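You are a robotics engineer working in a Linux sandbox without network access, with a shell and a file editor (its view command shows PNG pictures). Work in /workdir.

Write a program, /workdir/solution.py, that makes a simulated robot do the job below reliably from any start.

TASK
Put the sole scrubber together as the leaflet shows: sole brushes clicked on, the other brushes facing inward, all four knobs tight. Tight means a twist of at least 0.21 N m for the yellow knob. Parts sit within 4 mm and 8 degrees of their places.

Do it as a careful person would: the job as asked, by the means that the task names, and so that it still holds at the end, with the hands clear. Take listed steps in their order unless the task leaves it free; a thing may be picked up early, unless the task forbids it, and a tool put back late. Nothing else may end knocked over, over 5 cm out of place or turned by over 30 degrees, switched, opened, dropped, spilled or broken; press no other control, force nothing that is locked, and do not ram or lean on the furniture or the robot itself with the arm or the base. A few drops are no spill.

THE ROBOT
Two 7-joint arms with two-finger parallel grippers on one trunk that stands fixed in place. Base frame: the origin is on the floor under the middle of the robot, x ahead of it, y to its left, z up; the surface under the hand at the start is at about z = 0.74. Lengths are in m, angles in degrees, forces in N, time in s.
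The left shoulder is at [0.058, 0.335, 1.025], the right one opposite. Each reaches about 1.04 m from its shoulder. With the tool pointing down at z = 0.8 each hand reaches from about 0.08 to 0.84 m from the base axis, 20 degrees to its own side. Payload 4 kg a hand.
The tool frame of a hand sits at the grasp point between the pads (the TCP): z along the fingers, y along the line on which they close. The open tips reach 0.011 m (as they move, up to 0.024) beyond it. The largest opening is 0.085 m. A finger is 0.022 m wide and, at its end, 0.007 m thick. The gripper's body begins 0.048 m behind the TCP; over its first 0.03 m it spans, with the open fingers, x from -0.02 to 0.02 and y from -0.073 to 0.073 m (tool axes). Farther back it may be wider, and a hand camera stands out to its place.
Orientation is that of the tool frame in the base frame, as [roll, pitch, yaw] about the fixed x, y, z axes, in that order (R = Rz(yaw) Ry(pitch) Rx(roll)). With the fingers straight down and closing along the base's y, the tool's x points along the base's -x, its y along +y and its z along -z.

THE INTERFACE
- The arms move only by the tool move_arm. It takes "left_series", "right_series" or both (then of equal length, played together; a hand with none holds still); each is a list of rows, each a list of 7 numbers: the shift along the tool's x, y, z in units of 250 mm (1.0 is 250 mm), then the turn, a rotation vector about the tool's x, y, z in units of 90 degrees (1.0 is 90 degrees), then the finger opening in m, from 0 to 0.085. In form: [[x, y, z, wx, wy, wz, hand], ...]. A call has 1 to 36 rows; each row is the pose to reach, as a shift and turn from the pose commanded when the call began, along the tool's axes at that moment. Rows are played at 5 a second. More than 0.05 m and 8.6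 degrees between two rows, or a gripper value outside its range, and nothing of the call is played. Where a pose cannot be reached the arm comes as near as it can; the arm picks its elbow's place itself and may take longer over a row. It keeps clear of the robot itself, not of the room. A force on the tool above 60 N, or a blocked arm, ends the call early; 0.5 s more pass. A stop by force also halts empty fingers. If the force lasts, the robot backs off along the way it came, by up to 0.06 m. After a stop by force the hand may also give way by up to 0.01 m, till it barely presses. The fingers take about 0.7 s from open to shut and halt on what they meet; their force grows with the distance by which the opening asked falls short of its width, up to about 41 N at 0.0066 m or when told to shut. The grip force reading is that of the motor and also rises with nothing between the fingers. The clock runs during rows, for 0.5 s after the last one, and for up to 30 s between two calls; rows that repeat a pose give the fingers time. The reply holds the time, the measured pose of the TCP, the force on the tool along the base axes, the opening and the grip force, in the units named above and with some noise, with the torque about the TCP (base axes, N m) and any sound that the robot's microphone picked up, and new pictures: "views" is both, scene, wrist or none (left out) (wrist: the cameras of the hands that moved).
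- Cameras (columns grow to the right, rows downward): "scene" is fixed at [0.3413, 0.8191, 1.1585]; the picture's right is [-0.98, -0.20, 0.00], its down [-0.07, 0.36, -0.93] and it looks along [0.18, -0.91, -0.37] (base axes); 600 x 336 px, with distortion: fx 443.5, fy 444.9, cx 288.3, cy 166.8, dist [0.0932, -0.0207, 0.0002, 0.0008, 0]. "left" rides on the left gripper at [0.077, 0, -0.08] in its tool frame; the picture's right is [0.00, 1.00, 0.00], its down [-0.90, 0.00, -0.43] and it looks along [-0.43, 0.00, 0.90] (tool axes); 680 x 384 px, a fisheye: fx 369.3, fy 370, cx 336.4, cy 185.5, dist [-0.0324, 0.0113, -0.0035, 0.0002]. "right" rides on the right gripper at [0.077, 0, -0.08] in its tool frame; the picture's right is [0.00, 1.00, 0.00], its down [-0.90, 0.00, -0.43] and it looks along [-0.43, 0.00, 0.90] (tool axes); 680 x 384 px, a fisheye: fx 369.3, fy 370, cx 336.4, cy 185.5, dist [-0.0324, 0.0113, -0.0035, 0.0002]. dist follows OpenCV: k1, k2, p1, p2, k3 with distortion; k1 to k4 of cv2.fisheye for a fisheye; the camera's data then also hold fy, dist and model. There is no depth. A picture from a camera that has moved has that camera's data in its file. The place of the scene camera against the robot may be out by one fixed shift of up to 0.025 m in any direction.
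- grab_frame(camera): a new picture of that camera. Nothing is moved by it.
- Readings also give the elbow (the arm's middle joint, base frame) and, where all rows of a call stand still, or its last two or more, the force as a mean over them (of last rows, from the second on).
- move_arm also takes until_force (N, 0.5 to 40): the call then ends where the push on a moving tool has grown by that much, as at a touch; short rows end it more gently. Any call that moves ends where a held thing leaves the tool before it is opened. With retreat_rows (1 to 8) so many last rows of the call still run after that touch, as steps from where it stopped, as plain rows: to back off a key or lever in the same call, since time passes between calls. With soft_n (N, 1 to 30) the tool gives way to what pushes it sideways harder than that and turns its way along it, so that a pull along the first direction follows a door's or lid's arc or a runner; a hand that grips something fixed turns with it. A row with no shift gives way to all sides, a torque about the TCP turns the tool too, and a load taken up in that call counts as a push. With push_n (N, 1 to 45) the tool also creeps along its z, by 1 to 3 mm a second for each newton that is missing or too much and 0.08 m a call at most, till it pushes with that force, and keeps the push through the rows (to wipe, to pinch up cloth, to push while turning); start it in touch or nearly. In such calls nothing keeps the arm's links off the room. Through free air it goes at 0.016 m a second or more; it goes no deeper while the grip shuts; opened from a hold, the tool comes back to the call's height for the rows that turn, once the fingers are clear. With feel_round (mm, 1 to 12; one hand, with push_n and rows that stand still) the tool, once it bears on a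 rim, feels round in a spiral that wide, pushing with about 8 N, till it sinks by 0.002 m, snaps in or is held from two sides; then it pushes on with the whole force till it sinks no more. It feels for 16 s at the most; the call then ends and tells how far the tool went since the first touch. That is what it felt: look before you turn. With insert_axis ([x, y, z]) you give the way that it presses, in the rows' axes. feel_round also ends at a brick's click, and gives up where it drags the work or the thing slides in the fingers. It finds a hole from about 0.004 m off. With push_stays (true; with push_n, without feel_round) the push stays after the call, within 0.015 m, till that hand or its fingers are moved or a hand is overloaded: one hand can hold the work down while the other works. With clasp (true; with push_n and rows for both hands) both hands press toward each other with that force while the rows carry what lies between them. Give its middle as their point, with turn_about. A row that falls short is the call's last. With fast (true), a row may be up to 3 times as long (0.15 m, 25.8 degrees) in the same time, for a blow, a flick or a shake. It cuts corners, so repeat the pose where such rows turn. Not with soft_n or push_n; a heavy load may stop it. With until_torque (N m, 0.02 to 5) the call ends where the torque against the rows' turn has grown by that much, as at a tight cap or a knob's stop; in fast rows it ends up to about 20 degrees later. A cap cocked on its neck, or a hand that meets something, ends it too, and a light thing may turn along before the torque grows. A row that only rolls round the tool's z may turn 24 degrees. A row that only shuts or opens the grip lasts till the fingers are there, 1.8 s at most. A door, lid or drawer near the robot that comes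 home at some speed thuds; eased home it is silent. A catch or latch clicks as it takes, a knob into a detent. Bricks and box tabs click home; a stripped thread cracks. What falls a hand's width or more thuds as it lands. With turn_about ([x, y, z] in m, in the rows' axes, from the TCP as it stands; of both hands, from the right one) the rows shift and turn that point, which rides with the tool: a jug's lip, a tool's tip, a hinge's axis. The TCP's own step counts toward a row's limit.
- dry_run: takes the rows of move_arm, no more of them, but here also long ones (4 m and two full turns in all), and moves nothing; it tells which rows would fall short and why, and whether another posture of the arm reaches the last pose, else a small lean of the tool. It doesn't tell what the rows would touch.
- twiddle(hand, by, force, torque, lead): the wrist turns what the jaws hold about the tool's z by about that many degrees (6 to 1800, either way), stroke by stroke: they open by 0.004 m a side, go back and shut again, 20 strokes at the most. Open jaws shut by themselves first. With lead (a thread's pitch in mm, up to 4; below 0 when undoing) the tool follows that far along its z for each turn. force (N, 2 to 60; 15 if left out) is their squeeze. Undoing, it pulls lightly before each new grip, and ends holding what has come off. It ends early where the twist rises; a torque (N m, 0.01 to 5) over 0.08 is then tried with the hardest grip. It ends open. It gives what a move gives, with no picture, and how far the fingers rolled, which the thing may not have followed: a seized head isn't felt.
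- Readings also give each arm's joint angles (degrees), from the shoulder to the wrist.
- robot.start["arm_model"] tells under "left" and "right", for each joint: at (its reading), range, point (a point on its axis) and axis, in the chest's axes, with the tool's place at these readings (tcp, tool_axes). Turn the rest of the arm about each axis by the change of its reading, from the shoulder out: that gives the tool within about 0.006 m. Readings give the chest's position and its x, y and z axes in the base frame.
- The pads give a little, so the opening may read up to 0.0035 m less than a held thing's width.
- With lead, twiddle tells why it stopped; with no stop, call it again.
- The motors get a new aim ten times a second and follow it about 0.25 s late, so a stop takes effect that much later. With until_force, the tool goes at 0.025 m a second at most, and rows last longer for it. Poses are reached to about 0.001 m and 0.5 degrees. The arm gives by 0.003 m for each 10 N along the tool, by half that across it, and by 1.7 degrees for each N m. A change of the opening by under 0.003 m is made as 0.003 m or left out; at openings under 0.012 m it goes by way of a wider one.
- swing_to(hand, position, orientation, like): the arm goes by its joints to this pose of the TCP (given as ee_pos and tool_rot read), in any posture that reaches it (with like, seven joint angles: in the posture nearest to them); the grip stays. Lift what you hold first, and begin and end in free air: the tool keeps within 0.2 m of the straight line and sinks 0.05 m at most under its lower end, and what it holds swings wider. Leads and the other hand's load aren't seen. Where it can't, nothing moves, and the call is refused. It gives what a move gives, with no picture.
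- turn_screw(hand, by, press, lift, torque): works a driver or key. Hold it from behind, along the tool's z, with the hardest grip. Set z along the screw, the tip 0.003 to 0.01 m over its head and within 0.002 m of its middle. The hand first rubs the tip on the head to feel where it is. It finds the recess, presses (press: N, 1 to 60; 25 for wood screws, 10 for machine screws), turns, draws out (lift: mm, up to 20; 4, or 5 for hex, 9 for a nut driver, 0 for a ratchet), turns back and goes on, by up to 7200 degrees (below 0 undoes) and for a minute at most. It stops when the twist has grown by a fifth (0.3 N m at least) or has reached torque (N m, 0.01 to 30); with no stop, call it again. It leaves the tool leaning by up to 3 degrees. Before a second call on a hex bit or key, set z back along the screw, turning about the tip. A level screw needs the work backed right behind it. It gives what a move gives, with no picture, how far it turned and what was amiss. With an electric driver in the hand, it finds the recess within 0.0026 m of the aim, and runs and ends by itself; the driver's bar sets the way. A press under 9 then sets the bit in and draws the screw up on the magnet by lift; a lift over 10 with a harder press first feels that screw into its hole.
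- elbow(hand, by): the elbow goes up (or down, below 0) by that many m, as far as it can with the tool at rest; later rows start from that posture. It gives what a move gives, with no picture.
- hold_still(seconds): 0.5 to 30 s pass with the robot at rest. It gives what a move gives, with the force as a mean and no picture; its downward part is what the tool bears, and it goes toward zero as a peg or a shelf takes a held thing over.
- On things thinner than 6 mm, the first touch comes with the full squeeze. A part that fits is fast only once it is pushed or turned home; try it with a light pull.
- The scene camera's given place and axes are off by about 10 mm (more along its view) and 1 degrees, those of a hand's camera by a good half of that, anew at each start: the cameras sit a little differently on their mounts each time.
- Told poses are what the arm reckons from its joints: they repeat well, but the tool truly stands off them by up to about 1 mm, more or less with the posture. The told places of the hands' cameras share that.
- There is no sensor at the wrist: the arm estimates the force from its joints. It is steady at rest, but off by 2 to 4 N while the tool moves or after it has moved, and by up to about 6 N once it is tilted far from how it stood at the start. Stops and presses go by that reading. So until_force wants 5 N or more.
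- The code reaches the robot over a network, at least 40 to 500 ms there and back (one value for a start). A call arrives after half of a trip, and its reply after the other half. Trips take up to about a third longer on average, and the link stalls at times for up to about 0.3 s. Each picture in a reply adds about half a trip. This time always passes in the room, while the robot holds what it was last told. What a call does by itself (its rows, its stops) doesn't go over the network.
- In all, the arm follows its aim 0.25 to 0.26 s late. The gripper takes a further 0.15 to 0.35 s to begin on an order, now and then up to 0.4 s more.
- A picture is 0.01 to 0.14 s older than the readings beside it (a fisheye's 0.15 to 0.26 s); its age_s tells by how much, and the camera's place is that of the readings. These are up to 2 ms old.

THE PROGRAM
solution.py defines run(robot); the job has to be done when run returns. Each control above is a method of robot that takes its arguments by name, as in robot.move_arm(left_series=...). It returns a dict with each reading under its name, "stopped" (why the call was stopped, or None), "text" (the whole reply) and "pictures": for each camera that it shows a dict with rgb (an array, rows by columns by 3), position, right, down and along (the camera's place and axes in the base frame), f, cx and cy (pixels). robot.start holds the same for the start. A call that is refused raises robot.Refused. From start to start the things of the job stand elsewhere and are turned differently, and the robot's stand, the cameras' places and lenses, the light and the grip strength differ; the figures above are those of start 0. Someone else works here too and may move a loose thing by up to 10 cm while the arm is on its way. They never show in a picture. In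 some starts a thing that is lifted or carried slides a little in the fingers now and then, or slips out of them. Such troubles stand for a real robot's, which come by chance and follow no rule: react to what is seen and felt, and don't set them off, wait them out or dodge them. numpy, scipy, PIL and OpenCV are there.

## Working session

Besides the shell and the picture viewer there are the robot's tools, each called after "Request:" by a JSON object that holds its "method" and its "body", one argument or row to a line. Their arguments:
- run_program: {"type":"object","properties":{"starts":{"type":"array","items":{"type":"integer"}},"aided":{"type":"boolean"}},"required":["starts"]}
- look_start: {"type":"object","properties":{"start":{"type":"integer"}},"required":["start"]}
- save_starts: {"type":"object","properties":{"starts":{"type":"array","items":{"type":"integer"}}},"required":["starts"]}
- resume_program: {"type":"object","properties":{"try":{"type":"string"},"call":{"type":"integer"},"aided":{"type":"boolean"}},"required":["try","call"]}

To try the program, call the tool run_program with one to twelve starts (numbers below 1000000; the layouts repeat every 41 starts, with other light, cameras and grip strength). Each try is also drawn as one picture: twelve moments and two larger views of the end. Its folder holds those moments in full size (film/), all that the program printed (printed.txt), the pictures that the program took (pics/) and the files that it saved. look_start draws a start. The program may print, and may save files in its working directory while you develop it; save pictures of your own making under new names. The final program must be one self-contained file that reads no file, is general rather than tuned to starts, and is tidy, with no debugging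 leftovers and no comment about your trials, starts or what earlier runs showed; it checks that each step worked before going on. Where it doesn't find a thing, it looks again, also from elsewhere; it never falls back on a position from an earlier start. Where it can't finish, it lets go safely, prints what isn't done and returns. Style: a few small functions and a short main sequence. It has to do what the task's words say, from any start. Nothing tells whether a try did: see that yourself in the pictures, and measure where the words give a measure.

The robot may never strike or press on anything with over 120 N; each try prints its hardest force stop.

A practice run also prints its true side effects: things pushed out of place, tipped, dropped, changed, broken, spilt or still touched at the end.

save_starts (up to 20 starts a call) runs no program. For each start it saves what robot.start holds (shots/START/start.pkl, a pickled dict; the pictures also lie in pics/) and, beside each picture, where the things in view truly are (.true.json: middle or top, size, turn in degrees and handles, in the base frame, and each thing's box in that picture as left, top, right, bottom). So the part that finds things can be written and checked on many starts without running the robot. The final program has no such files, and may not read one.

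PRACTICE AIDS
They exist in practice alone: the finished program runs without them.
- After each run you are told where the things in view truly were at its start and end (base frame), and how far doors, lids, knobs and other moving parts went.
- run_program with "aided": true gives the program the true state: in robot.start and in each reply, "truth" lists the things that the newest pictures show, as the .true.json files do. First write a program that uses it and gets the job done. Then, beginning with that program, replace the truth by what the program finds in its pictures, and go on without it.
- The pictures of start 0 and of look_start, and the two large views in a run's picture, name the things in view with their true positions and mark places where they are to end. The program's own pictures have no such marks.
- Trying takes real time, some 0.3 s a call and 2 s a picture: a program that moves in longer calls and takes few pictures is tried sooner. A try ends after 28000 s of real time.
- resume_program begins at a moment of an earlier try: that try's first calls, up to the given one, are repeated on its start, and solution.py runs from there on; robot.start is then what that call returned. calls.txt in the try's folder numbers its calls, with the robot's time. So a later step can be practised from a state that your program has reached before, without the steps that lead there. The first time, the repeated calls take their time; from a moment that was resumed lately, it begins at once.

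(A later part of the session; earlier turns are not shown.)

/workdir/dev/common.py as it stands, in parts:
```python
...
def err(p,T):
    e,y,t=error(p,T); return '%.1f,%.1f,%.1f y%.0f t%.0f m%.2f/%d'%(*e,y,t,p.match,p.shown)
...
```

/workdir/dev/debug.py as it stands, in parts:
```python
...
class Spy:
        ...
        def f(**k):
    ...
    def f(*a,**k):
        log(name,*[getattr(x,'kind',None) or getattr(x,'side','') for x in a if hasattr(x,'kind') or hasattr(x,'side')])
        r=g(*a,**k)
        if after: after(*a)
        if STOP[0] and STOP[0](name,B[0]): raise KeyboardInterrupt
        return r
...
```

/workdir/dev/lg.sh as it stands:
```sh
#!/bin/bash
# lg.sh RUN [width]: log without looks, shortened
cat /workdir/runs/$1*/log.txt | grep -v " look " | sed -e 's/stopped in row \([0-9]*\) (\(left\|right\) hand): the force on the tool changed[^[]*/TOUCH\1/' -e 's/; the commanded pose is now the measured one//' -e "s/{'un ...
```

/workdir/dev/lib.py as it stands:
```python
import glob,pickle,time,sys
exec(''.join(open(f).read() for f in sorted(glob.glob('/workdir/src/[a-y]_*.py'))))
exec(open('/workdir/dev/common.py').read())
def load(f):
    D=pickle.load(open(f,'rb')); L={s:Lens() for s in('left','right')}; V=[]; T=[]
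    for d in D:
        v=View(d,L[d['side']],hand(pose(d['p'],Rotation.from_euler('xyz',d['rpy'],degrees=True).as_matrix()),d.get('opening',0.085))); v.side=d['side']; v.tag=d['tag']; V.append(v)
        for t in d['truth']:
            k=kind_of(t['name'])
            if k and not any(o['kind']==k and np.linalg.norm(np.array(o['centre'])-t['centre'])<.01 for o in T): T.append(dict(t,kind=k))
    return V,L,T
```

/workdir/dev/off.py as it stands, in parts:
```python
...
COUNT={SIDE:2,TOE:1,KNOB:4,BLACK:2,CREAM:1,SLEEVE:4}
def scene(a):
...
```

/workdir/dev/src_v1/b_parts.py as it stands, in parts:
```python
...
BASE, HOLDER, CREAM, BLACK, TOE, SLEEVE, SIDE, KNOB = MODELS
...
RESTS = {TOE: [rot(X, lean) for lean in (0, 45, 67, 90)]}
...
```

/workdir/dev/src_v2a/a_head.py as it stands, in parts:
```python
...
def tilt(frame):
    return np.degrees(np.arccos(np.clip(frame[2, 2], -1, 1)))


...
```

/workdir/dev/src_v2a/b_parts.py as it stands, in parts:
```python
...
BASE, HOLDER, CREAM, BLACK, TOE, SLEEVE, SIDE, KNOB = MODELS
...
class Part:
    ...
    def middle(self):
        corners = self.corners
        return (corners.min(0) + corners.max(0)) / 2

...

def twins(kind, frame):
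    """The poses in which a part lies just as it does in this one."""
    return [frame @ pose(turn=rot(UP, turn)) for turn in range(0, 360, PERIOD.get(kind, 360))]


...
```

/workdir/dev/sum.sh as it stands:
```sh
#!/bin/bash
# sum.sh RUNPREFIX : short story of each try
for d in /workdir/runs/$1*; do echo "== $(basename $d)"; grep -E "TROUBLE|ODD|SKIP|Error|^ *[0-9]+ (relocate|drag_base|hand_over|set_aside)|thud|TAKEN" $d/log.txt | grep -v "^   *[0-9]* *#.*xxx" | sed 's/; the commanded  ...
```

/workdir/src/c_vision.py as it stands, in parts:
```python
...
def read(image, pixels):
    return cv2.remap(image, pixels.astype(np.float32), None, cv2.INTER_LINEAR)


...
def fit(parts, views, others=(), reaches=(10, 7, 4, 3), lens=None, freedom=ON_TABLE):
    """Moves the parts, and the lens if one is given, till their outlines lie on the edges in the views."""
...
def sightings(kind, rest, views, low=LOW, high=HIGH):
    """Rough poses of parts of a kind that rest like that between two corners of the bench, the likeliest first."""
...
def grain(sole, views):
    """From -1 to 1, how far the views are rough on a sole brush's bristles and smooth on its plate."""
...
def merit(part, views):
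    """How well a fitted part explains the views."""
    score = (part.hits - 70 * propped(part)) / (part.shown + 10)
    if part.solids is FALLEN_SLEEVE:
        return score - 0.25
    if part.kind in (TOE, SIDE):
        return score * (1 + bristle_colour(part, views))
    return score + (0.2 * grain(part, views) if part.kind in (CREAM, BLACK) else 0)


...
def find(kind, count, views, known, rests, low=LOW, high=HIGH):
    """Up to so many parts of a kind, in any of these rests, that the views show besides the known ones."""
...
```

```bash
cd /workdir && cat > dev/t18.py <<'E'
exec(open('/workdir/dev/off.py').read())
for a in sys.argv[1:]:
    V,T,known=scene(a); o=[]
    for k in (SIDE,KNOB): known+=find(k,COUNT[k]-sum(p.kind==k for p in known),V,known,RESTS[k][:1])
    for k in (BLACK,CREAM):
        for t in [t for t in T if t['kind']==k]:
            c=np.array(t['centre']); r=[]
            for rest in RESTS[k]:
                C=list(islice(sightings(k,rest,V,c[:2]-.1,c[:2]+.1),6))
                for p in C: fit([p],V,known)
                C=[p for p in C if norm(p.middle[:2]-c[:2])<.015]
                p=max(C,key=lambda p:merit(p,V),default=None)
                r.append('%.2f(m%.2f g%.1f)'%(merit(p,V),p.match,grain(p,V)) if p else '-')
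            o.append('%s t%d %s'%(k[:5],t['tilt'],' '.join(r)))
    print(a,*['\n   '+x for x in o],flush=True)
E
(timeout 570 python3 dev/t18.py 027_start2:-16:-8 027_start8:-16:-8 data/s{1,3,5,7,9,13}.pkl > /tmp/a.txt & timeout 570 python3 dev/t18.py 027_start12:-16:-8 027_start16:-16:-8 data/s{14,19,23,41,57}.pkl > /tmp/b.txt; wait; cat /tmp/a.txt /tmp/b.txt)
```

```text
027_start2:-16:-8 
   black t12 0.78(m0.62 g0.9) 0.54(m0.50 g0.3) 0.52(m0.71 g-0.9) 
   black t0 1.06(m0.87 g1.0) 0.66(m0.68 g-0.0) 0.29(m0.50 g-1.0) 
   cream t96 0.58(m0.39 g1.0) 0.94(m0.77 g1.0) 0.28(m0.47 g-0.9)
027_start8:-16:-8 
   black t108 0.37(m0.48 g-0.5) 0.75(m0.66 g0.5) 0.62(m0.51 g0.6) 
   black t0 1.10(m0.95 g0.9) 0.62(m0.66 g-0.1) 0.61(m0.79 g-0.8) 
   cream t0 0.84(m0.72 g0.8) 0.45(m0.51 g-0.2) 0.42(m0.61 g-0.8)
data/s1.pkl 
   black t0 0.99(m0.81 g1.0) 0.67(m0.68 g-0.0) 0.29(m0.50 g-1.0) 
   black t0 0.93(m0.76 g1.0) 0.44(m0.46 g-0.1) 0.41(m0.61 g-0.9) 
   cream t0 0.97(m0.89 g0.5) 0.70(m0.79 g-0.3) 0.67(m0.77 g-0.4)
data/s3.pkl 
   black t0 1.03(m0.85 g1.0) 0.65(m0.68 g-0.1) 0.47(m0.68 g-1.0) 
   black t0 1.12(m0.94 g1.0) 0.74(m0.74 g0.1) 0.36(m0.57 g-1.0) 
   cream t0 0.88(m0.76 g0.7) 0.63(m0.65 g-0.0) 0.53(m0.69 g-0.7)
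data/s5.pkl 
   black t0 1.11(m0.94 g1.0) 0.75(m0.78 g-0.1) 0.29(m0.50 g-1.0) 
   black t0 1.12(m0.98 g0.9) 0.74(m0.80 g-0.2) 0.64(m0.84 g-0.8) 
   cream t0 0.99(m0.96 g0.4) 0.68(m0.79 g-0.3) 0.77(m0.91 g-0.4)
data/s7.pkl 
   black t0 0.98(m0.80 g1.0) 0.61(m0.59 g0.2) 0.32(m0.53 g-1.0) 
   black t0 0.95(m0.77 g1.0) 0.62(m0.63 g0.0) 0.21(m0.42 g-1.0) 
   cream t0 0.80(m0.77 g0.2) 0.81(m0.83 g0.0) 0.61(m0.67 g-0.2)
data/s9.pkl 
   black t0 1.05(m0.86 g1.0) 0.57(m0.56 g0.1) 0.23(m0.43 g-1.0) 
   black t0 1.04(m0.85 g1.0) 0.64(m0.64 g0.0) 0.41(m0.62 g-1.0) 
   cream t0 1.02(m0.91 g0.6) 0.76(m0.76 g0.0) 0.59(m0.74 g-0.7)
data/s13.pkl 
   black t0 1.08(m0.90 g1.0) 0.60(m0.60 g0.0) 0.37(m0.58 g-1.0) 
   black t0 0.90(m0.71 g1.0) 0.61(m0.62 g0.0) 0.19(m0.39 g-1.0) 
   cream t0 0.99(m0.96 g0.3) 0.81(m0.85 g-0.1) 0.73(m0.80 g-0.3)
027_start12:-16:-8 
   black t96 0.70(m0.51 g1.0) 0.85(m0.72 g0.7) 0.18(m0.38 g-1.0) 
   black t0 0.90(m0.73 g1.0) 0.53(m0.52 g0.1) 0.44(m0.65 g-1.0) 
   cream t0 0.69(m0.66 g0.3) 0.51(m0.50 g0.2) 0.64(m0.73 g-0.3)
027_start16:-16:-8 
   black t0 1.05(m0.86 g1.0) 0.70(m0.70 g0.1) 0.15(m0.36 g-1.0) 
   black t96 0.66(m0.51 g0.8) 1.01(m0.85 g0.8) 0.35(m0.46 g-0.5) 
   cream t96 0.83(m0.65 g1.0) 0.92(m0.79 g0.8) 0.26(m0.48 g-1.0)
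data/s14.pkl 
   black t0 1.03(m0.88 g0.9) 0.60(m0.61 g0.1) 0.50(m0.69 g-0.8) 
   black t0 0.93(m0.77 g0.9) 0.44(m0.47 g-0.1) 0.42(m0.63 g-0.9) 
   cream t0 0.97(m0.91 g0.6) 0.59(m0.56 g0.3) 0.64(m0.84 g-0.7)
data/s19.pkl 
   black t0 1.04(m0.85 g1.0) 0.66(m0.66 g0.1) 0.38(m0.58 g-1.0) 
   black t0 1.12(m0.94 g1.0) 0.79(m0.83 g-0.1) 0.36(m0.57 g-1.0) 
   cream t0 0.83(m0.74 g0.5) 0.79(m0.80 g0.0) 0.52(m0.63 g-0.5)
data/s23.pkl 
   black t0 1.00(m0.82 g1.0) 0.66(m0.63 g0.2) 0.35(m0.56 g-1.0) 
   black t0 1.09(m0.92 g1.0) 0.77(m0.81 g-0.1) 0.34(m0.55 g-1.0) 
   cream t0 0.86(m0.80 g0.4) 0.64(m0.67 g-0.1) 0.61(m0.71 g-0.4)
data/s41.pkl 
   black t0 1.08(m0.89 g1.0) 0.51(m0.52 g-0.0) 0.46(m0.66 g-1.0) 
   black t0 1.09(m0.91 g1.0) 0.65(m0.65 g0.0) 0.36(m0.57 g-1.0) 
   cream t0 0.99(m0.94 g0.4) 0.78(m0.85 g-0.2) 0.74(m0.81 g-0.3)
data/s57.pkl 
   black t0 1.05(m0.87 g1.0) 0.69(m0.72 g-0.1) 0.26(m0.47 g-1.0) 
   black t0 1.02(m0.83 g1.0) 0.54(m0.56 g-0.0) 0.37(m0.58 g-1.0) 
   cream t0 0.92(m0.98 g-0.1) 0.83(m0.88 g-0.1) 0.86(m0.88 g0.1)
```

```bash
cd /workdir && python3 - <<'E'
p='src/c_vision.py'; s=open(p).read()
s=s.replace('''    return score + (0.2 * grain(part, views) if part.kind in (CREAM, BLACK) else 0)
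''','''    if part.kind in (CREAM, BLACK):
        return score + 0.3 * (grain(part, views) if toppled(part) else min(grain(part, views), 0) + 0.5)
    return score
''')
open(p,'w').write(s)
p='src/b_parts.py'; s=open(p).read()
s=s.replace('''def twins(kind''','''def toppled(part):
    return tilt(part.frame) > 35


def twins(kind''')
open(p,'w').write(s)
E
cat > dev/t19.py <<'E'
exec(open('/workdir/dev/off.py').read())
for a in sys.argv[1:]:
    V,T,known=scene(a); print(a,[(np.round(t['centre'],3).tolist(),t['tilt']) for t in T if t['kind']==SLEEVE])
    for k in (SIDE,KNOB): known+=find(k,COUNT[k]-sum(p.kind==k for p in known),V,known,RESTS[k][:1])
    for rest in RESTS[SLEEVE]:
        for p in islice(sightings(SLEEVE,rest,V),8):
            m=p.middle; fit([p],V,known); print('  ',m.round(3),err(p,T),'M%.2f'%merit(p,V))
E
python3 dev/t19.py data/s9.pkl 027_start8:-16:
```

```text
data/s9.pkl [([0.663, 0.102, 0.759], 0), ([0.469, -0.144, 0.759], 0), ([0.424, -0.139, 0.759], 0), ([0.433, -0.317, 0.759], 0)]
   [0.664 0.1   0.759] 0.1,-0.7,0.5 y0 t0 m1.00/96 M0.91
   [ 0.434 -0.318  0.759] 0.8,-0.9,0.5 y0 t0 m0.67/18 M0.43
   [ 0.47  -0.146  0.759] 0.2,-1.0,0.5 y0 t0 m1.00/60 M0.86
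   [ 0.424 -0.14   0.759] -0.5,-1.1,0.5 y0 t0 m1.00/60 M0.86
   [ 0.916 -0.339  0.759] 486.5,-18.2,0.5 y0 t0 m0.33/9 M0.16
   [ 0.913 -0.297  0.759] 252.1,-396.6,0.5 y0 t0 m0.23/13 M0.13
   [ 0.916 -0.318  0.759] 448.2,-181.7,0.5 y0 t0 m0.17/12 M0.09
   [0.584 0.294 0.759] -76.9,191.9,0.5 y0 t0 m0.46/24 M0.32
   [ 0.632 -0.536  0.75 ] 207.5,-221.8,-9.0 y0 t90 m0.47/60 M0.15
   [ 0.35  -0.282  0.75 ] -82.8,32.7,-9.0 y0 t90 m0.26/58 M-0.03
   [ 0.406 -0.047  0.75 ] -19.6,92.1,-9.0 y0 t90 m0.34/153 M0.07
   [ 0.404 -0.218  0.75 ] -14.6,-74.6,-9.0 y0 t90 m0.38/64 M0.07
027_start8:-16: [([0.437, 0.142, 0.75], 90), ([0.428, 0.189, 0.759], 0), ([0.486, -0.259, 0.75], 90), ([0.434, 0.014, 0.759], 0)]
   [0.436 0.013 0.759] 1.2,-0.5,0.5 y0 t0 m0.99/120 M0.92
   [0.43  0.189 0.759] 1.3,-0.3,0.5 y0 t0 m1.00/72 M0.88
   [ 0.673 -0.491  0.759] 185.7,-232.0,9.5 y0 t-90 m0.28/60 M0.24
   [ 0.518 -0.51   0.759] 30.6,-250.4,9.5 y0 t-90 m0.44/36 M0.35
   [ 0.907 -0.06   0.759] 420.5,197.4,9.5 y0 t-90 m0.30/89 M0.27
   [ 0.637 -0.492  0.759] 149.7,-233.1,9.5 y0 t-90 m0.12/60 M0.10
   [ 0.517 -0.483  0.759] 26.8,-224.0,9.5 y0 t-90 m0.08/48 M0.07
   [0.917 0.189 0.759] 477.9,44.3,9.5 y0 t-90 m0.11/35 M0.09
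   [0.439 0.141 0.75 ] 1.9,-1.0,0.0 y0 t0 m0.98/263 M0.70
   [ 0.488 -0.26   0.75 ] 1.3,-0.6,0.0 y0 t0 m0.74/192 M0.46
   [0.911 0.034 0.75 ] 478.4,22.2,-9.0 y0 t90 m0.37/246 M0.10
```

```bash
cd /workdir && sed -i 's/return score - 0.25/return score - 0.12/' src/c_vision.py && for d in runs/02[0-4]*; do grep -B3 -E "left the|leaves|not in the fingers|slip" $d/log.txt 2>/dev/null | grep -v " look " | sed -e "s/^/$(basename $d) /" -e 's/  */ /g' | cut -c1-230; done | head -70
```

```text
023_start0 423 #198 move_ l [0.4256, 0.2945, 0.9025] [180, 0, 0] w 0.0208 F [-3, 0, -1] 
023_start0 425 #199 move_ l [0.4259, 0.2951, 0.9752] [180, 0, 0] w 0.0208 F [-2, 2, -1] 
023_start0 425 mount sleeve
023_start0 429 #200 swing l [0.6047, 0.1039, 0.9765] [-180, 0, -88] w 0.0072 F [-3, 0, 2] stopped (left hand): the held thing left the tool; the commanded pose is now the measured one ['heard: thud']
023_start0 429 TROUBLE the swing of the left arm was stopped: stopped (left hand): the held thing left the tool; the commanded pose is now the measured one
023_start0 429 free_hands
023_start0 429 TROUBLE the sleeve is not in the fingers as it should be
023_start21 571 #263 move_ r [0.3848, 0.0821, 0.8089] [-180, 0, 58] w 0.0392 F [1, -1, -1] 
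023_start21 574 #264 move_ r {'until_force': 6} [0.3841, 0.0821, 0.7693] [-180, 0, 58] w 0.0392 F [0, -2, 0] 
023_start21 575 #265 move_ r [0.3841, 0.0821, 0.7697] [180, 0, 58] w 0.0328 F [0, -2, 0] 
023_start21 575 TROUBLE the knob is not in the fingers as it should be
024_start1 199 #83 move_ l [0.6575, 0.1979, 0.8058] [-180, 0, 1] w 0.0376 F [0, 1, 1] 
024_start1 202 #84 move_ l {'until_force': 6} [0.6581, 0.198, 0.7661] [180, 0, 1] w 0.0376 F [0, 0, 0] 
024_start1 203 #85 move_ l [0.6582, 0.1981, 0.7664] [180, 0, 1] w 0.028 F [-1, 1, 0] 
024_start1 205 #86 move_ l [0.6588, 0.1986, 0.8844] [180, 0, 1] w 0.0164 F [-1, 0, -1] stopped in row 6 (left hand): the held thing left the tool; the commanded pose is now the measured one 
024_start1 205 TROUBLE the left arm was stopped: stopped in row 6 (left hand): the held thing left the tool; the commanded pose is now the measured one
024_start1 205 free_hands
024_start1 205 TROUBLE the black sole brush is not in the fingers as it should be
024_start11 354 #133 move_ l [0.7146, 0.15, 0.8068] [180, 0, -5] w 0.0384 F [2, 2, -1] 
024_start11 358 #134 move_ l {'until_force': 6} [0.7144, 0.151, 0.766] [180, 0, -6] w 0.0384 F [0, -1, 2] 
024_start11 359 #135 move_ l [0.7142, 0.1512, 0.7662] [180, 0, -6] w 0.0281 F [-3, -2, 3] 
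024_start11 360 #136 move_ l [0.7141, 0.1509, 0.8623] [180, 0, -6] w 0.0156 F [0, -1, 1] stopped in row 5 (left hand): the held thing left the tool; the commanded pose is now the measured one 
024_start11 360 TROUBLE the left arm was stopped: stopped in row 5 (left hand): the held thing left the tool; the commanded pose is now the measured one
024_start11 360 free_hands
024_start11 360 TROUBLE the black sole brush is not in the fingers as it should be
024_start14 361 #133 move_ l [0.622, 0.0171, 0.9591] [-180, -11, 4] w 0.0281 F [-1, 0, -2] 
024_start14 364 #134 swing l [0.7373, 0.3202, 0.9576] [180, -10, 0] w 0.0281 F [0, -1, -2] 
024_start14 365 #135 move_ l [0.7379, 0.3206, 0.8849] [-180, -10, 0] w 0.0281 F [1, -2, -1] 
024_start14 367 #136 move_ l [0.7374, 0.3194, 0.8076] [180, -10, 0] w 0.0156 F [1, -2, 0] stopped in row 4 (left hand): the held thing left the tool; the commanded pose is now the measured one 
024_start14 367 TROUBLE the left arm was stopped: stopped in row 4 (left hand): the held thing left the tool; the commanded pose is now the measured one
024_start24 393 #146 move_ r [0.6281, -0.3431, 0.8252] [180, 0, 0] w 0.0303 F [2, 0, 0] 
024_start24 396 #147 move_ r {'until_force': 6} [0.6279, -0.3434, 0.7843] [-180, 0, 0] w 0.0303 F [1, 0, 0] 
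024_start24 398 #148 move_ r [0.6279, -0.3434, 0.7845] [-180, 0, 0] w 0.0201 F [2, 1, 1] 
024_start24 399 #149 move_ r [0.6273, -0.3431, 0.8791] [-180, 0, 0] w 0.0088 F [0, 1, 0] stopped in row 5 (right hand): the held thing left the tool; the commanded pose is now the measured one 
024_start24 399 TROUBLE the right arm was stopped: stopped in row 5 (right hand): the held thing left the tool; the commanded pose is now the measured one
024_start24 399 free_hands
024_start24 399 TROUBLE the sleeve is not in the fingers as it should be
024_start24 --
024_start24 698 #276 move_ r [0.7575, -0.2796, 0.8144] [180, -10, 13] w 0.0592 F [0, 0, -1] 
024_start24 702 #277 move_ r {'until_force': 6} [0.7642, -0.278, 0.7733] [-180, -10, 12] w 0.0592 F [2, 0, 1] 
024_start24 703 #278 move_ r [0.7642, -0.2781, 0.7738] [-180, -10, 12] w 0.05 F [2, 0, 1] 
024_start24 705 #279 move_ r [0.7639, -0.2787, 0.8906] [-180, -10, 12] w 0.0381 F [0, 0, -1] stopped in row 6 (right hand): the held thing left the tool; the commanded pose is now the measured one 
024_start24 705 TROUBLE the right arm was stopped: stopped in row 6 (right hand): the held thing left the tool; the commanded pose is now the measured one
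024_start24 705 free_hands
024_start24 705 TROUBLE the side brush is not in the fingers as it should be
```

```bash
cd /workdir && dev/sum.sh 024 170; dev/lg.sh 026 200 | head -70
```

```text
== 024_start1
        ODD red toe brush [0.458, 0.226, 0.757] yaw -172.0 tilt 90
    91 relocate knob base
   111 set_aside right base
   128 drag_base
   205 TROUBLE the left arm was stopped: stopped in row 6 (left hand): the held thing left the tool
   205 TROUBLE the black sole brush is not in the fingers as it should be
        ODD red toe brush [0.458, 0.226, 0.757] yaw -172.0 tilt 90 
        ODD black sole brush [0.659, 0.184, 0.76] yaw -94.0 tilt 69
   376 SKIP black sole brush
   405 hand_over right
== 024_start10
        ODD red toe brush [0.591, 0.285, 0.757] yaw 174.0 tilt 92
    95 relocate knob base
   121 set_aside left base
   121 TROUBLE there is no room to put the knob down
   121 set_aside left base
   121 TROUBLE there is no room to put the knob down
   146    #36 move_ l  [0.5211, 0.0022, 0.9589] [-180, 0, 8] w 0.0408 F [0, -1, -1]  ['heard: thud']
        ODD red toe brush [0.591, 0.285, 0.757] yaw 174.0 tilt 92 
        ODD yellow knob [0.534, 0.048, 0.75] yaw 21.0 tilt 180
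   226 relocate knob base
   252 set_aside left base
   252 TROUBLE there is no room to put the knob down
   252 set_aside left base
   252 TROUBLE there is no room to put the knob down
   283    #72 move_ l  [0.5344, 0.0474, 0.9588] [-180, 0, -98] w 0.0408 F [1, -1, -1]  ['heard: thud']
        ODD red toe brush [0.591, 0.285, 0.757] yaw 174.0 tilt 92 
        ODD yellow knob [0.551, -0.034, 0.75] yaw 106.0 tilt 180
   365 relocate sleeve base
   392 set_aside left base
   407 relocate knob base
   427 set_aside right base
   427 TROUBLE there is no room to put the knob down
   427 set_aside right base
   427 TROUBLE there is no room to put the knob down
   459    #126 move_ r  [0.5515, -0.0351, 0.9596] [180, 0, -13] w 0.0408 F [1, 1, 0]  ['heard: thud']
        ODD red toe brush [0.591, 0.285, 0.757] yaw 174.0 tilt 92 
        ODD yellow knob [0.55, -0.035, 0.75] yaw 116.0 tilt 180
   544 relocate knob base
   564 set_aside right base
   564 TROUBLE there is no room to put the knob down
   564 set_aside right base
   564 TROUBLE there is no room to put the knob down
   595    #163 move_ r  [0.5501, -0.0345, 0.9597] [-180, 0, -2] w 0.0408 F [1, 1, -1]  ['heard: thud']
== 024_start11
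    65 relocate knob base
    99 set_aside left base
   113 drag_base
   228 set_aside left base
   260 set_aside left base
   260 TROUBLE there is no room to put the black sole brush down
   260 set_aside left base
   260 TROUBLE there is no room to put the black sole brush down
   270    #106 move_ l  [0.7143, 0.1511, 0.9568] [180, 0, -2] w 0.0403 F [1, 0, 1]  ['heard: thud']
   360 TROUBLE the left arm was stopped: stopped in row 5 (left hand): the held thing left the tool
   360 TROUBLE the black sole brush is not in the fingers as it should be
   786 set_aside right base
== 024_start13
        ODD red toe brush [0.595, 0.089, 0.757] yaw 7.0 tilt 92
   144 TROUBLE the black sole brush is not where it was
        ODD red toe brush [0.595, 0.089, 0.757] yaw 7.0 tilt 92
   338 hand_over left
   375 INHAND before -0.8,-0.4,1.5 y0 t-3 m0.89/392 | seen -0.9,1.4,0.1 y0 t-1 m0.63/117 2.0 TAKEN
   782 set_aside right base
== 024_start14
        ODD red toe brush [0.583, 0.353, 0.758] yaw -108.0 tilt 92
    93 relocate knob base
   116 set_aside right base
   135 relocate sleeve base
   159 set_aside left base
   177 drag_base
   354 TROUBLE the black sole brush does not go into its place
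   354 set_aside left base
   367 TROUBLE the left arm was stopped: stopped in row 4 (left hand): the held thing left the tool
        ODD red toe brush [0.583, 0.353, 0.758] yaw -108.0 tilt 92
   561 hand_over left
   600 INHAND before 0.5,-1.1,0.4 y1 t-3 m0.85/395 | seen 0.3,1.3,-0.3 y1 t0 m0.58/126 2.9 TAKEN
   971    #428 twidd l {'by': 120} [0.6684, 0.1667, 0.873] [180, 0, -116] w 0.0425 F [0, -1, -2]  ['heard: thud', 'fingers rolled: 120.0', 'strokes: 2']
   995 TROUBLE the fingers met something by the knob
        ODD yellow knob [0.804, 0.306, 0.754] yaw 33.0 tilt 90
  1073 TROUBLE the fingers met something by the knob
        ODD yellow knob [0.804, 0.306, 0.754] yaw 33.0 tilt 90
  1151 TROUBLE the fingers met something by the knob
== 024_start24
        ODD red toe brush [0.392, 0.038, 0.756] yaw 174.0 tilt 90
   314 hand_over right
   356 INHAND before -1.8,-2.9,1.5 y0 t-1 m0.81/390 | seen -2.0,0.4,2.6 y0 t3 m0.84/117 3.6 TAKEN
   399 TROUBLE the right arm was stopped: stopped in row 5 (right hand): the held thing left the tool
   399 TROUBLE the sleeve is not in the fingers as it should be
        ODD red toe brush [0.66, -0.003, 0.811] yaw -85.0 tilt 16
   705 TROUBLE the right arm was stopped: stopped in row 6 (right hand): the held thing left the tool
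   705 TROUBLE the side brush is not in the fingers as it should be
        ODD red toe brush [0.661, -0.003, 0.811] yaw -85.0 tilt 16 
        ODD blue side brush [0.776, -0.321, 0.765] yaw 102.0 tilt 90
   814 SKIP side brush
== 024_start29
        ODD red toe brush [0.42, 0.191, 0.756] yaw -85.0 tilt 90
    90 drag_base
   172 set_aside left base
   209 set_aside right base
   237 set_aside right base
   265 set_aside right base
   294 set_aside right base
   322 set_aside right base
   350 set_aside right base
   378 set_aside right base
   406 set_aside right base
   435 set_aside right base
   463 set_aside right base
   491 set_aside right base
   519 set_aside right base
   546 set_aside right base
   583 INHAND before 9.8,0.2,0.4 y-0 t0 m0.85/231 | seen 1.2,-0.1,1.9 y-0 t0 m0.65/63 0.0 TAKEN
   686 hand_over right
   721 INHAND before 0.1,1.2,3.5 y0 t-4 m0.77/399 | seen 0.2,-1.5,2.0 y0 t-0 m0.62/113 4.2 TAKEN
   928 INHAND before -0.1,-0.0,0.2 y0 t0 m0.92/440 | seen 2.3,0.0,0.2 y0 t0 m0.71/110 0.0 TAKEN
   951 set_aside right base
  1144 set_aside right base
== 024_start3
        ODD red toe brush [0.45, -0.013, 0.756] yaw -75.0 tilt 90
   204 set_aside right base
   292 hand_over left
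   725 set_aside right base
   771 INHAND before -1.7,-0.4,-0.1 y-0 t-1 m1.00/100 | seen 0.4,-0.4,-0.1 y-0 t-1 m0.97/34 0.0 TAKEN
== 024_start5
    61 relocate sleeve base
    94 set_aside left base
   109 drag_base
   221 TROUBLE the black sole brush is not where it was
   277 TROUBLE no black sole brush can be gripped where it is
   394 TROUBLE no black sole brush can be gripped where it is
   478 set_aside left base
   507 set_aside left base
   536 set_aside left base
   564 set_aside left base
   593 set_aside left base
   622 set_aside left base
   738 INHAND before -1.3,3.7,1.6 y-0 t-14 m0.82/255 | seen -1.3,-1.1,1.1 y-1 t-5 m0.58/101 10.2 TAKEN
== 024_start9
        ODD red toe brush [0.437, 0.102, 0.756] yaw 100.0 tilt 90
   250 hand_over left
   250 TROUBLE swing_to was refused: it found no way there; nothing moved
   250 set_aside left base
        ODD red toe brush [0.461, 0.041, 0.756] yaw 60.0 tilt 90
   390 hand_over left
   395 INHAND before 1.6,-1.6,-1.3 y-180 t-76 m1.00/196 | seen 1.3,0.9,0.9 y180 t-76 m0.56/59 0.2 TAKEN
   400 TROUBLE the toe brush is not where it was
   405 set_aside left base
        ODD red toe brush [0.478, 0.06, 0.756] yaw 180.0 tilt 90
   547 hand_over left
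 0 OFFSET (0, 3)
 1076 #3 l [0.5901, 0.0592, 0.8796] [180, -1, 2] w 0.0284 F [-2, -2, 1] 
 1077 #4 l uf6 [0.5893, 0.0596, 0.8732] [180, -1, 2] w 0.0284 F [0, 0, 2] TOUCH5
 1077 knob-post [ 0.3 3.8 10. ] 1 122.0 [0.658, -0.036, 0.792]
 1088 #7 l {'push_n': 8, 'feel_round': 4} [0.5888, 0.0554, 0.8689] [-180, -1, 2] w 0.0284 F [-2, -1, 2] stopped in row 4 (left hand): it sank and bears again, or is held from two sides; the commanded 
 1088 stopped in row 4 (left hand): it sank and bears again, or is held from two sides
 1088 knob-post [-0.7 -1.2 6. ] 0 122.0 [0.657, -0.036, 0.792]
 1090 #10 l uf6 [0.5888, 0.0554, 0.8689] [-180, -1, 2] w 0.0284 F [-2, -1, 2] TOUCH4
 1092 #11 l uf6 [0.5888, 0.0554, 0.8689] [-180, -1, 2] w 0.0284 F [-1, -2, 2] TOUCH5
 1092 knob-post [-0.7 -1.2 6. ] 0 122.0 [0.657, -0.036, 0.792]
 1109 #14 l {'push_n': 8, 'feel_round': 4} [0.5887, 0.0555, 0.8685] [180, -2, -2] w 0.0284 F [-2, -4, 9] ['the left tool went since the first touch: [-0.0002, 0.0001, -0.0006]']
 1109 None
 1109 knob-post [-0.7 -1.2 6. ] 0 119.0 [0.657, -0.036, 0.792]
 1111 #17 l uf6 [0.5888, 0.0554, 0.8685] [-180, -1, 0] w 0.0284 F [0, -4, 1] TOUCH9
 1111 OFFSET (-3, -2)
 1112 #18 l [0.5867, 0.0573, 0.8791] [-179, 0, 2] w 0.0284 F [1, -1, 0] 
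 1114 #19 l uf6 [0.5881, 0.0552, 0.8688] [180, -1, 2] w 0.0284 F [2, -1, -2] TOUCH5
 1114 knob-post [-0.7 -1.2 8. ] 0 122.0 [0.657, -0.036, 0.792]
 1131 #22 l {'push_n': 8, 'feel_round': 4} [0.5888, 0.056, 0.8683] [179, 0, 2] w 0.0284 F [-12, -6, 9] ['the left tool went since the first touch: [0.001, 0.0006, 0.0002]']
 1131 None
 1131 knob-post [-0.7 -0.2 7. ] 1 123.0 [0.657, -0.036, 0.792]
 1133 #25 l uf6 [0.589, 0.0557, 0.8685] [179, 0, 2] w 0.0284 F [-1, 0, 0] TOUCH6
 1135 #26 l uf6 [0.5882, 0.0557, 0.8685] [179, 0, 2] w 0.0284 F [1, -1, 0] TOUCH6
 1135 knob-post [-0.7 -0.2 7. ] 1 123.0 [0.657, -0.036, 0.792]
 1158 #29 twidd l {'by': 360} [0.5895, 0.0553, 0.8682] [-179, 0, -177] w 0.0435 F [0, -1, -1] ['fingers rolled: 360.0', 'strokes: 3']
 1158 knob-post [-0.7 -1.2 5. ] 0 122.0 [0.657, -0.036, 0.792]
 1191 #32 twidd l {'by': 360} [0.5892, 0.0543, 0.8675] [-180, -1, -177] w 0.0424 F [-1, 1, 0] ['fingers rolled: 360.0', 'strokes: 3']
 1191 knob-post [-0.7 -1.2 4. ] 0 123.0 [0.657, -0.036, 0.792]
 1224 #35 twidd l {'by': 360} [0.5897, 0.0554, 0.8679] [-180, 0, -177] w 0.0429 F [-1, -1, 0] ['fingers rolled: 360.0', 'strokes: 3']
 1224 knob-post [-0.7 -1.2 3. ] 0 123.0 [0.657, -0.036, 0.792]
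 1256 #38 twidd l {'by': 360} [0.5901, 0.0553, 0.8681] [-180, 0, -178] w 0.044 F [0, -1, -2] ['fingers rolled: 360.0', 'strokes: 3']
 1256 knob-post [-0.7 -1.2 2. ] 0 122.0 [0.657, -0.036, 0.792]
 1288 #41 twidd l {'by': 360} [0.5891, 0.0548, 0.8672] [179, 0, -178] w 0.044 F [0, -2, 1] ['fingers rolled: 360.0', 'strokes: 3']
 1288 knob-post [-0.7 -1.2 0. ] 0 122.0 [0.657, -0.036, 0.792]
 1321 #44 twidd l {'by': 360} [0.5893, 0.0552, 0.8671] [180, 0, -178] w 0.044 F [-2, -2, 1] ['fingers rolled: 360.0', 'strokes: 3']
 1321 knob-post [-0.7 -1.2 -1. ] 0 122.0 [0.657, -0.036, 0.792]
 1345 #47 twidd l {'by': 360} [0.5892, 0.0553, 0.8677] [-179, 0, -15] w 0.044 F [0, -1, -1] the twist at the wrist rose to the torque asked for ['fingers rolled: 68.0', 'strokes: 3']
 1345 knob-post [-0.7 -1.2 -1. ] 0 45.0 [0.657, -0.036, 0.792]
```

```bash
cd /workdir && dev/lg.sh 024_start24 190 | sed -n '/^ 314 hand_over/,/^ 38[0-9] /p' | head -50; dev/lg.sh 024_start14 190 | sed -n '/^ 6[0-1][0-9] /p' | head -20;  dev/lg.sh 024_start9 190 | sed -n '/^ 2[34][0-9] /,/^ 26/p' | head -24
```

```text
 314 hand_over right
 320 #113 swing r [0.4788, 0.0197, 1.022] [-139, -21, 22] w 0.0853 F [2, -2, -2] 
 320 INHAND before -0.2,0.9,-2.3 y0 t1 m1.00/196 | seen -0.6,1.7,-3.4 y-0 t1 m0.96/50 0.9 
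 322 #115 l [0.3601, 0.5002, 1.1] [180, 0, 30] w 0.0422 F [0, -1, -2] 
 325 #116 swing l [0.492, 0.2607, 1.1376] [135, 0, 0] w 0.0422 F [0, 1, -1] 
 325 CHECK toe brush moved 5.3 -2.9,-4.9,-4.2 y2 t1 m0.88/129
 328 #118 l [0.4839, 0.1389, 1.1251] [136, -1, 2] w 0.0422 F [-1, 0, 0] 
 328 CHECK toe brush moved 6.4 -1.8,0.9,-1.1 y1 t0 m0.82/263
 330 #120 l [0.4882, 0.1058, 1.0874] [137, -1, 1] w 0.0422 F [1, -1, 0] 
 330 CHECK toe brush moved 0.2 -1.6,1.0,-0.9 y1 t0 m0.81/390
 332 #122 l [0.4892, 0.0946, 1.0785] [137, -1, 1] w 0.0422 F [1, 1, 0] 
 335 #123 l uf6 [0.4889, 0.0689, 1.048] [137, 0, 1] w 0.0422 F [0, 2, 1] 
 336 #124 l [0.489, 0.0688, 1.0485] [137, 0, 1] w 0.032 F [0, 1, 2] 
 337 #125 r [0.4787, 0.02, 1.0224] [-139, -21, 22] w 0.0853 F [3, -2, -1] 
 340 #126 r [0.4794, -0.0085, 1.0508] [-139, -21, 22] w 0.0853 F [3, 0, -1] 
 342 #127 r [0.4787, -0.1444, 1.0858] [-139, -21, 22] w 0.0853 F [3, 0, 1] 
 342 mount toe brush
 346 #128 swing r [0.3604, -0.5001, 1.1002] [180, 0, -30] w 0.0853 F [3, 0, -1] 
 352 #129 swing l [0.6571, 0.0367, 1.0102] [180, 30, 95] w 0.032 F [0, 0, 0] 
 352 CHECK base moved 1.2 -0.3,1.2,0.0 y-0 t0 m0.88/113
 354 #131 l [0.6575, 0.0372, 0.9386] [180, 30, 94] w 0.032 F [0, -1, 0] 
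 356 #132 l [0.6577, 0.0369, 0.8749] [-180, 30, 95] w 0.032 F [-1, 1, -1] 
 356 INHAND before -1.8,-2.9,1.5 y0 t-1 m0.81/390 | seen -2.0,0.4,2.6 y0 t3 m0.84/117 3.6 TAKEN
 356 CHECK base moved 0.6 0.3,1.3,0.0 y-0 t0 m0.82/139
 358 #134 l [0.6591, 0.0381, 0.8677] [180, 33, 94] w 0.032 F [0, 0, 0] 
 358 insert left
 359 #135 l uf6 [0.6579, 0.0371, 0.8611] [-180, 33, 95] w 0.032 F [-2, 0, 0] TOUCH4
 366 #136 l {'push_n': 8, 'feel_round': 5} [0.6548, 0.0408, 0.8405] [178, 42, 93] w 0.032 F [-1, 0, 1] stopped in row 4 (left hand): it sank and bears again, or is held from two sides; the c
 367 #137 l [0.6548, 0.0407, 0.8405] [178, 42, 93] w 0.0408 F [0, 0, 1] 
 369 #138 l [0.6548, 0.0407, 0.8813] [178, 42, 93] w 0.0408 F [2, 0, 0] 
 370 #139 l [0.6543, 0.0402, 0.9548] [178, 42, 93] w 0.0408 F [1, 0, 0] 
 370 fill_next_seat
 370 CHOSE sleeve [ 0.629 -0.343 0.759] right pitch 0 cost 0.5 
 370 pick sleeve
 381 #140 r [0.3604, -0.5, 1.1002] [180, 0, -30] w 0.0303 F [2, -1, 0] 
 600 #241 r [0.7195, 0.029, 0.8734] [180, 42, -86] w 0.0319 F [-2, 2, 0] 
 600 INHAND before 0.5,-1.1,0.4 y1 t-3 m0.85/395 | seen 0.3,1.3,-0.3 y1 t0 m0.58/126 2.9 TAKEN
 600 CHECK base moved 1.0 0.5,-0.7,0.0 y-0 t0 m0.88/86
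 601 #243 r [0.7179, 0.0279, 0.8727] [180, 39, -87] w 0.0319 F [-1, 2, 0] 
 601 insert right
 602 #244 r uf6 [0.7184, 0.0279, 0.8617] [-180, 39, -87] w 0.0319 F [0, 2, 3] TOUCH5
 608 #245 r {'push_n': 8, 'feel_round': 5} [0.7192, 0.0291, 0.8399] [179, 40, -87] w 0.0319 F [-2, 2, 3] stopped in row 4 (right hand): it sank and bears again, or is held from two sides; th
 609 #246 r [0.7192, 0.0291, 0.8399] [179, 40, -87] w 0.0413 F [-1, 3, 2] 
 610 #247 r [0.7194, 0.0291, 0.881] [179, 40, -87] w 0.0413 F [0, 2, 2] 
 612 #248 r [0.7191, 0.0288, 0.954] [179, 40, -87] w 0.0413 F [-1, 3, 2] 
 612 fill_next_seat
 612 CHOSE sleeve [0.48 0.099 0.759] left pitch 0 cost 0.5 
 612 pick sleeve
 232 #90 l [0.4373, 0.1019, 0.8265] [-180, -1, -80] w 0.0853 F [0, 2, 0] 
 232 CHECK toe brush moved 0.5 -0.0,-1.4,-2.7 y-0 t0 m1.00/196
 234 #92 l [0.4364, 0.1005, 0.812] [180, 0, -80] w 0.0853 F [2, 0, -1] 
 234 straddle left toe brush
 235 #93 l [0.4298, 0.0996, 0.7984] [-170, 0, -80] w 0.0853 F [1, 0, -2] 
 237 #94 l uf6 [0.4306, 0.0991, 0.7821] [-170, 0, -80] w 0.0853 F [0, 2, 0] 
 238 #95 l [0.4371, 0.1013, 0.7826] [-170, 0, -80] w 0.0853 F [0, 2, 0] 
 243 #96 l uf15 [0.4425, 0.101, 0.7756] [180, 0, -81] w 0.0853 F [-1, 1, -1] 
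 245 #97 l uf15 [0.4438, 0.1017, 0.7716] [180, 0, -80] w 0.0853 F [1, 0, 0] 
 246 #98 l [0.4438, 0.1017, 0.7721] [180, 0, -80] w 0.0853 F [0, 0, 1] 
 248 #99 l [0.4432, 0.1021, 0.8906] [180, 0, -80] w 0.0853 F [1, 2, -2] 
 250 #100 l [0.4429, 0.1022, 0.9635] [180, 0, -80] w 0.0853 F [1, 2, -3] 
 250 hand_over left
 250 TROUBLE swing_to was refused: it found no way there; nothing moved
 250 free_hands
 250 set_aside left base
 257 #102 swing l [0.4596, 0.0401, 0.9641] [-180, 0, -120] w 0.0853 F [-1, 2, -2] 
 259 #103 l [0.4602, 0.04, 0.8895] [-180, 0, -120] w 0.0853 F [2, 1, -1] 
 261 #104 l [0.4597, 0.0402, 0.8034] [180, 0, -120] w 0.0853 F [0, 1, -1] 
```

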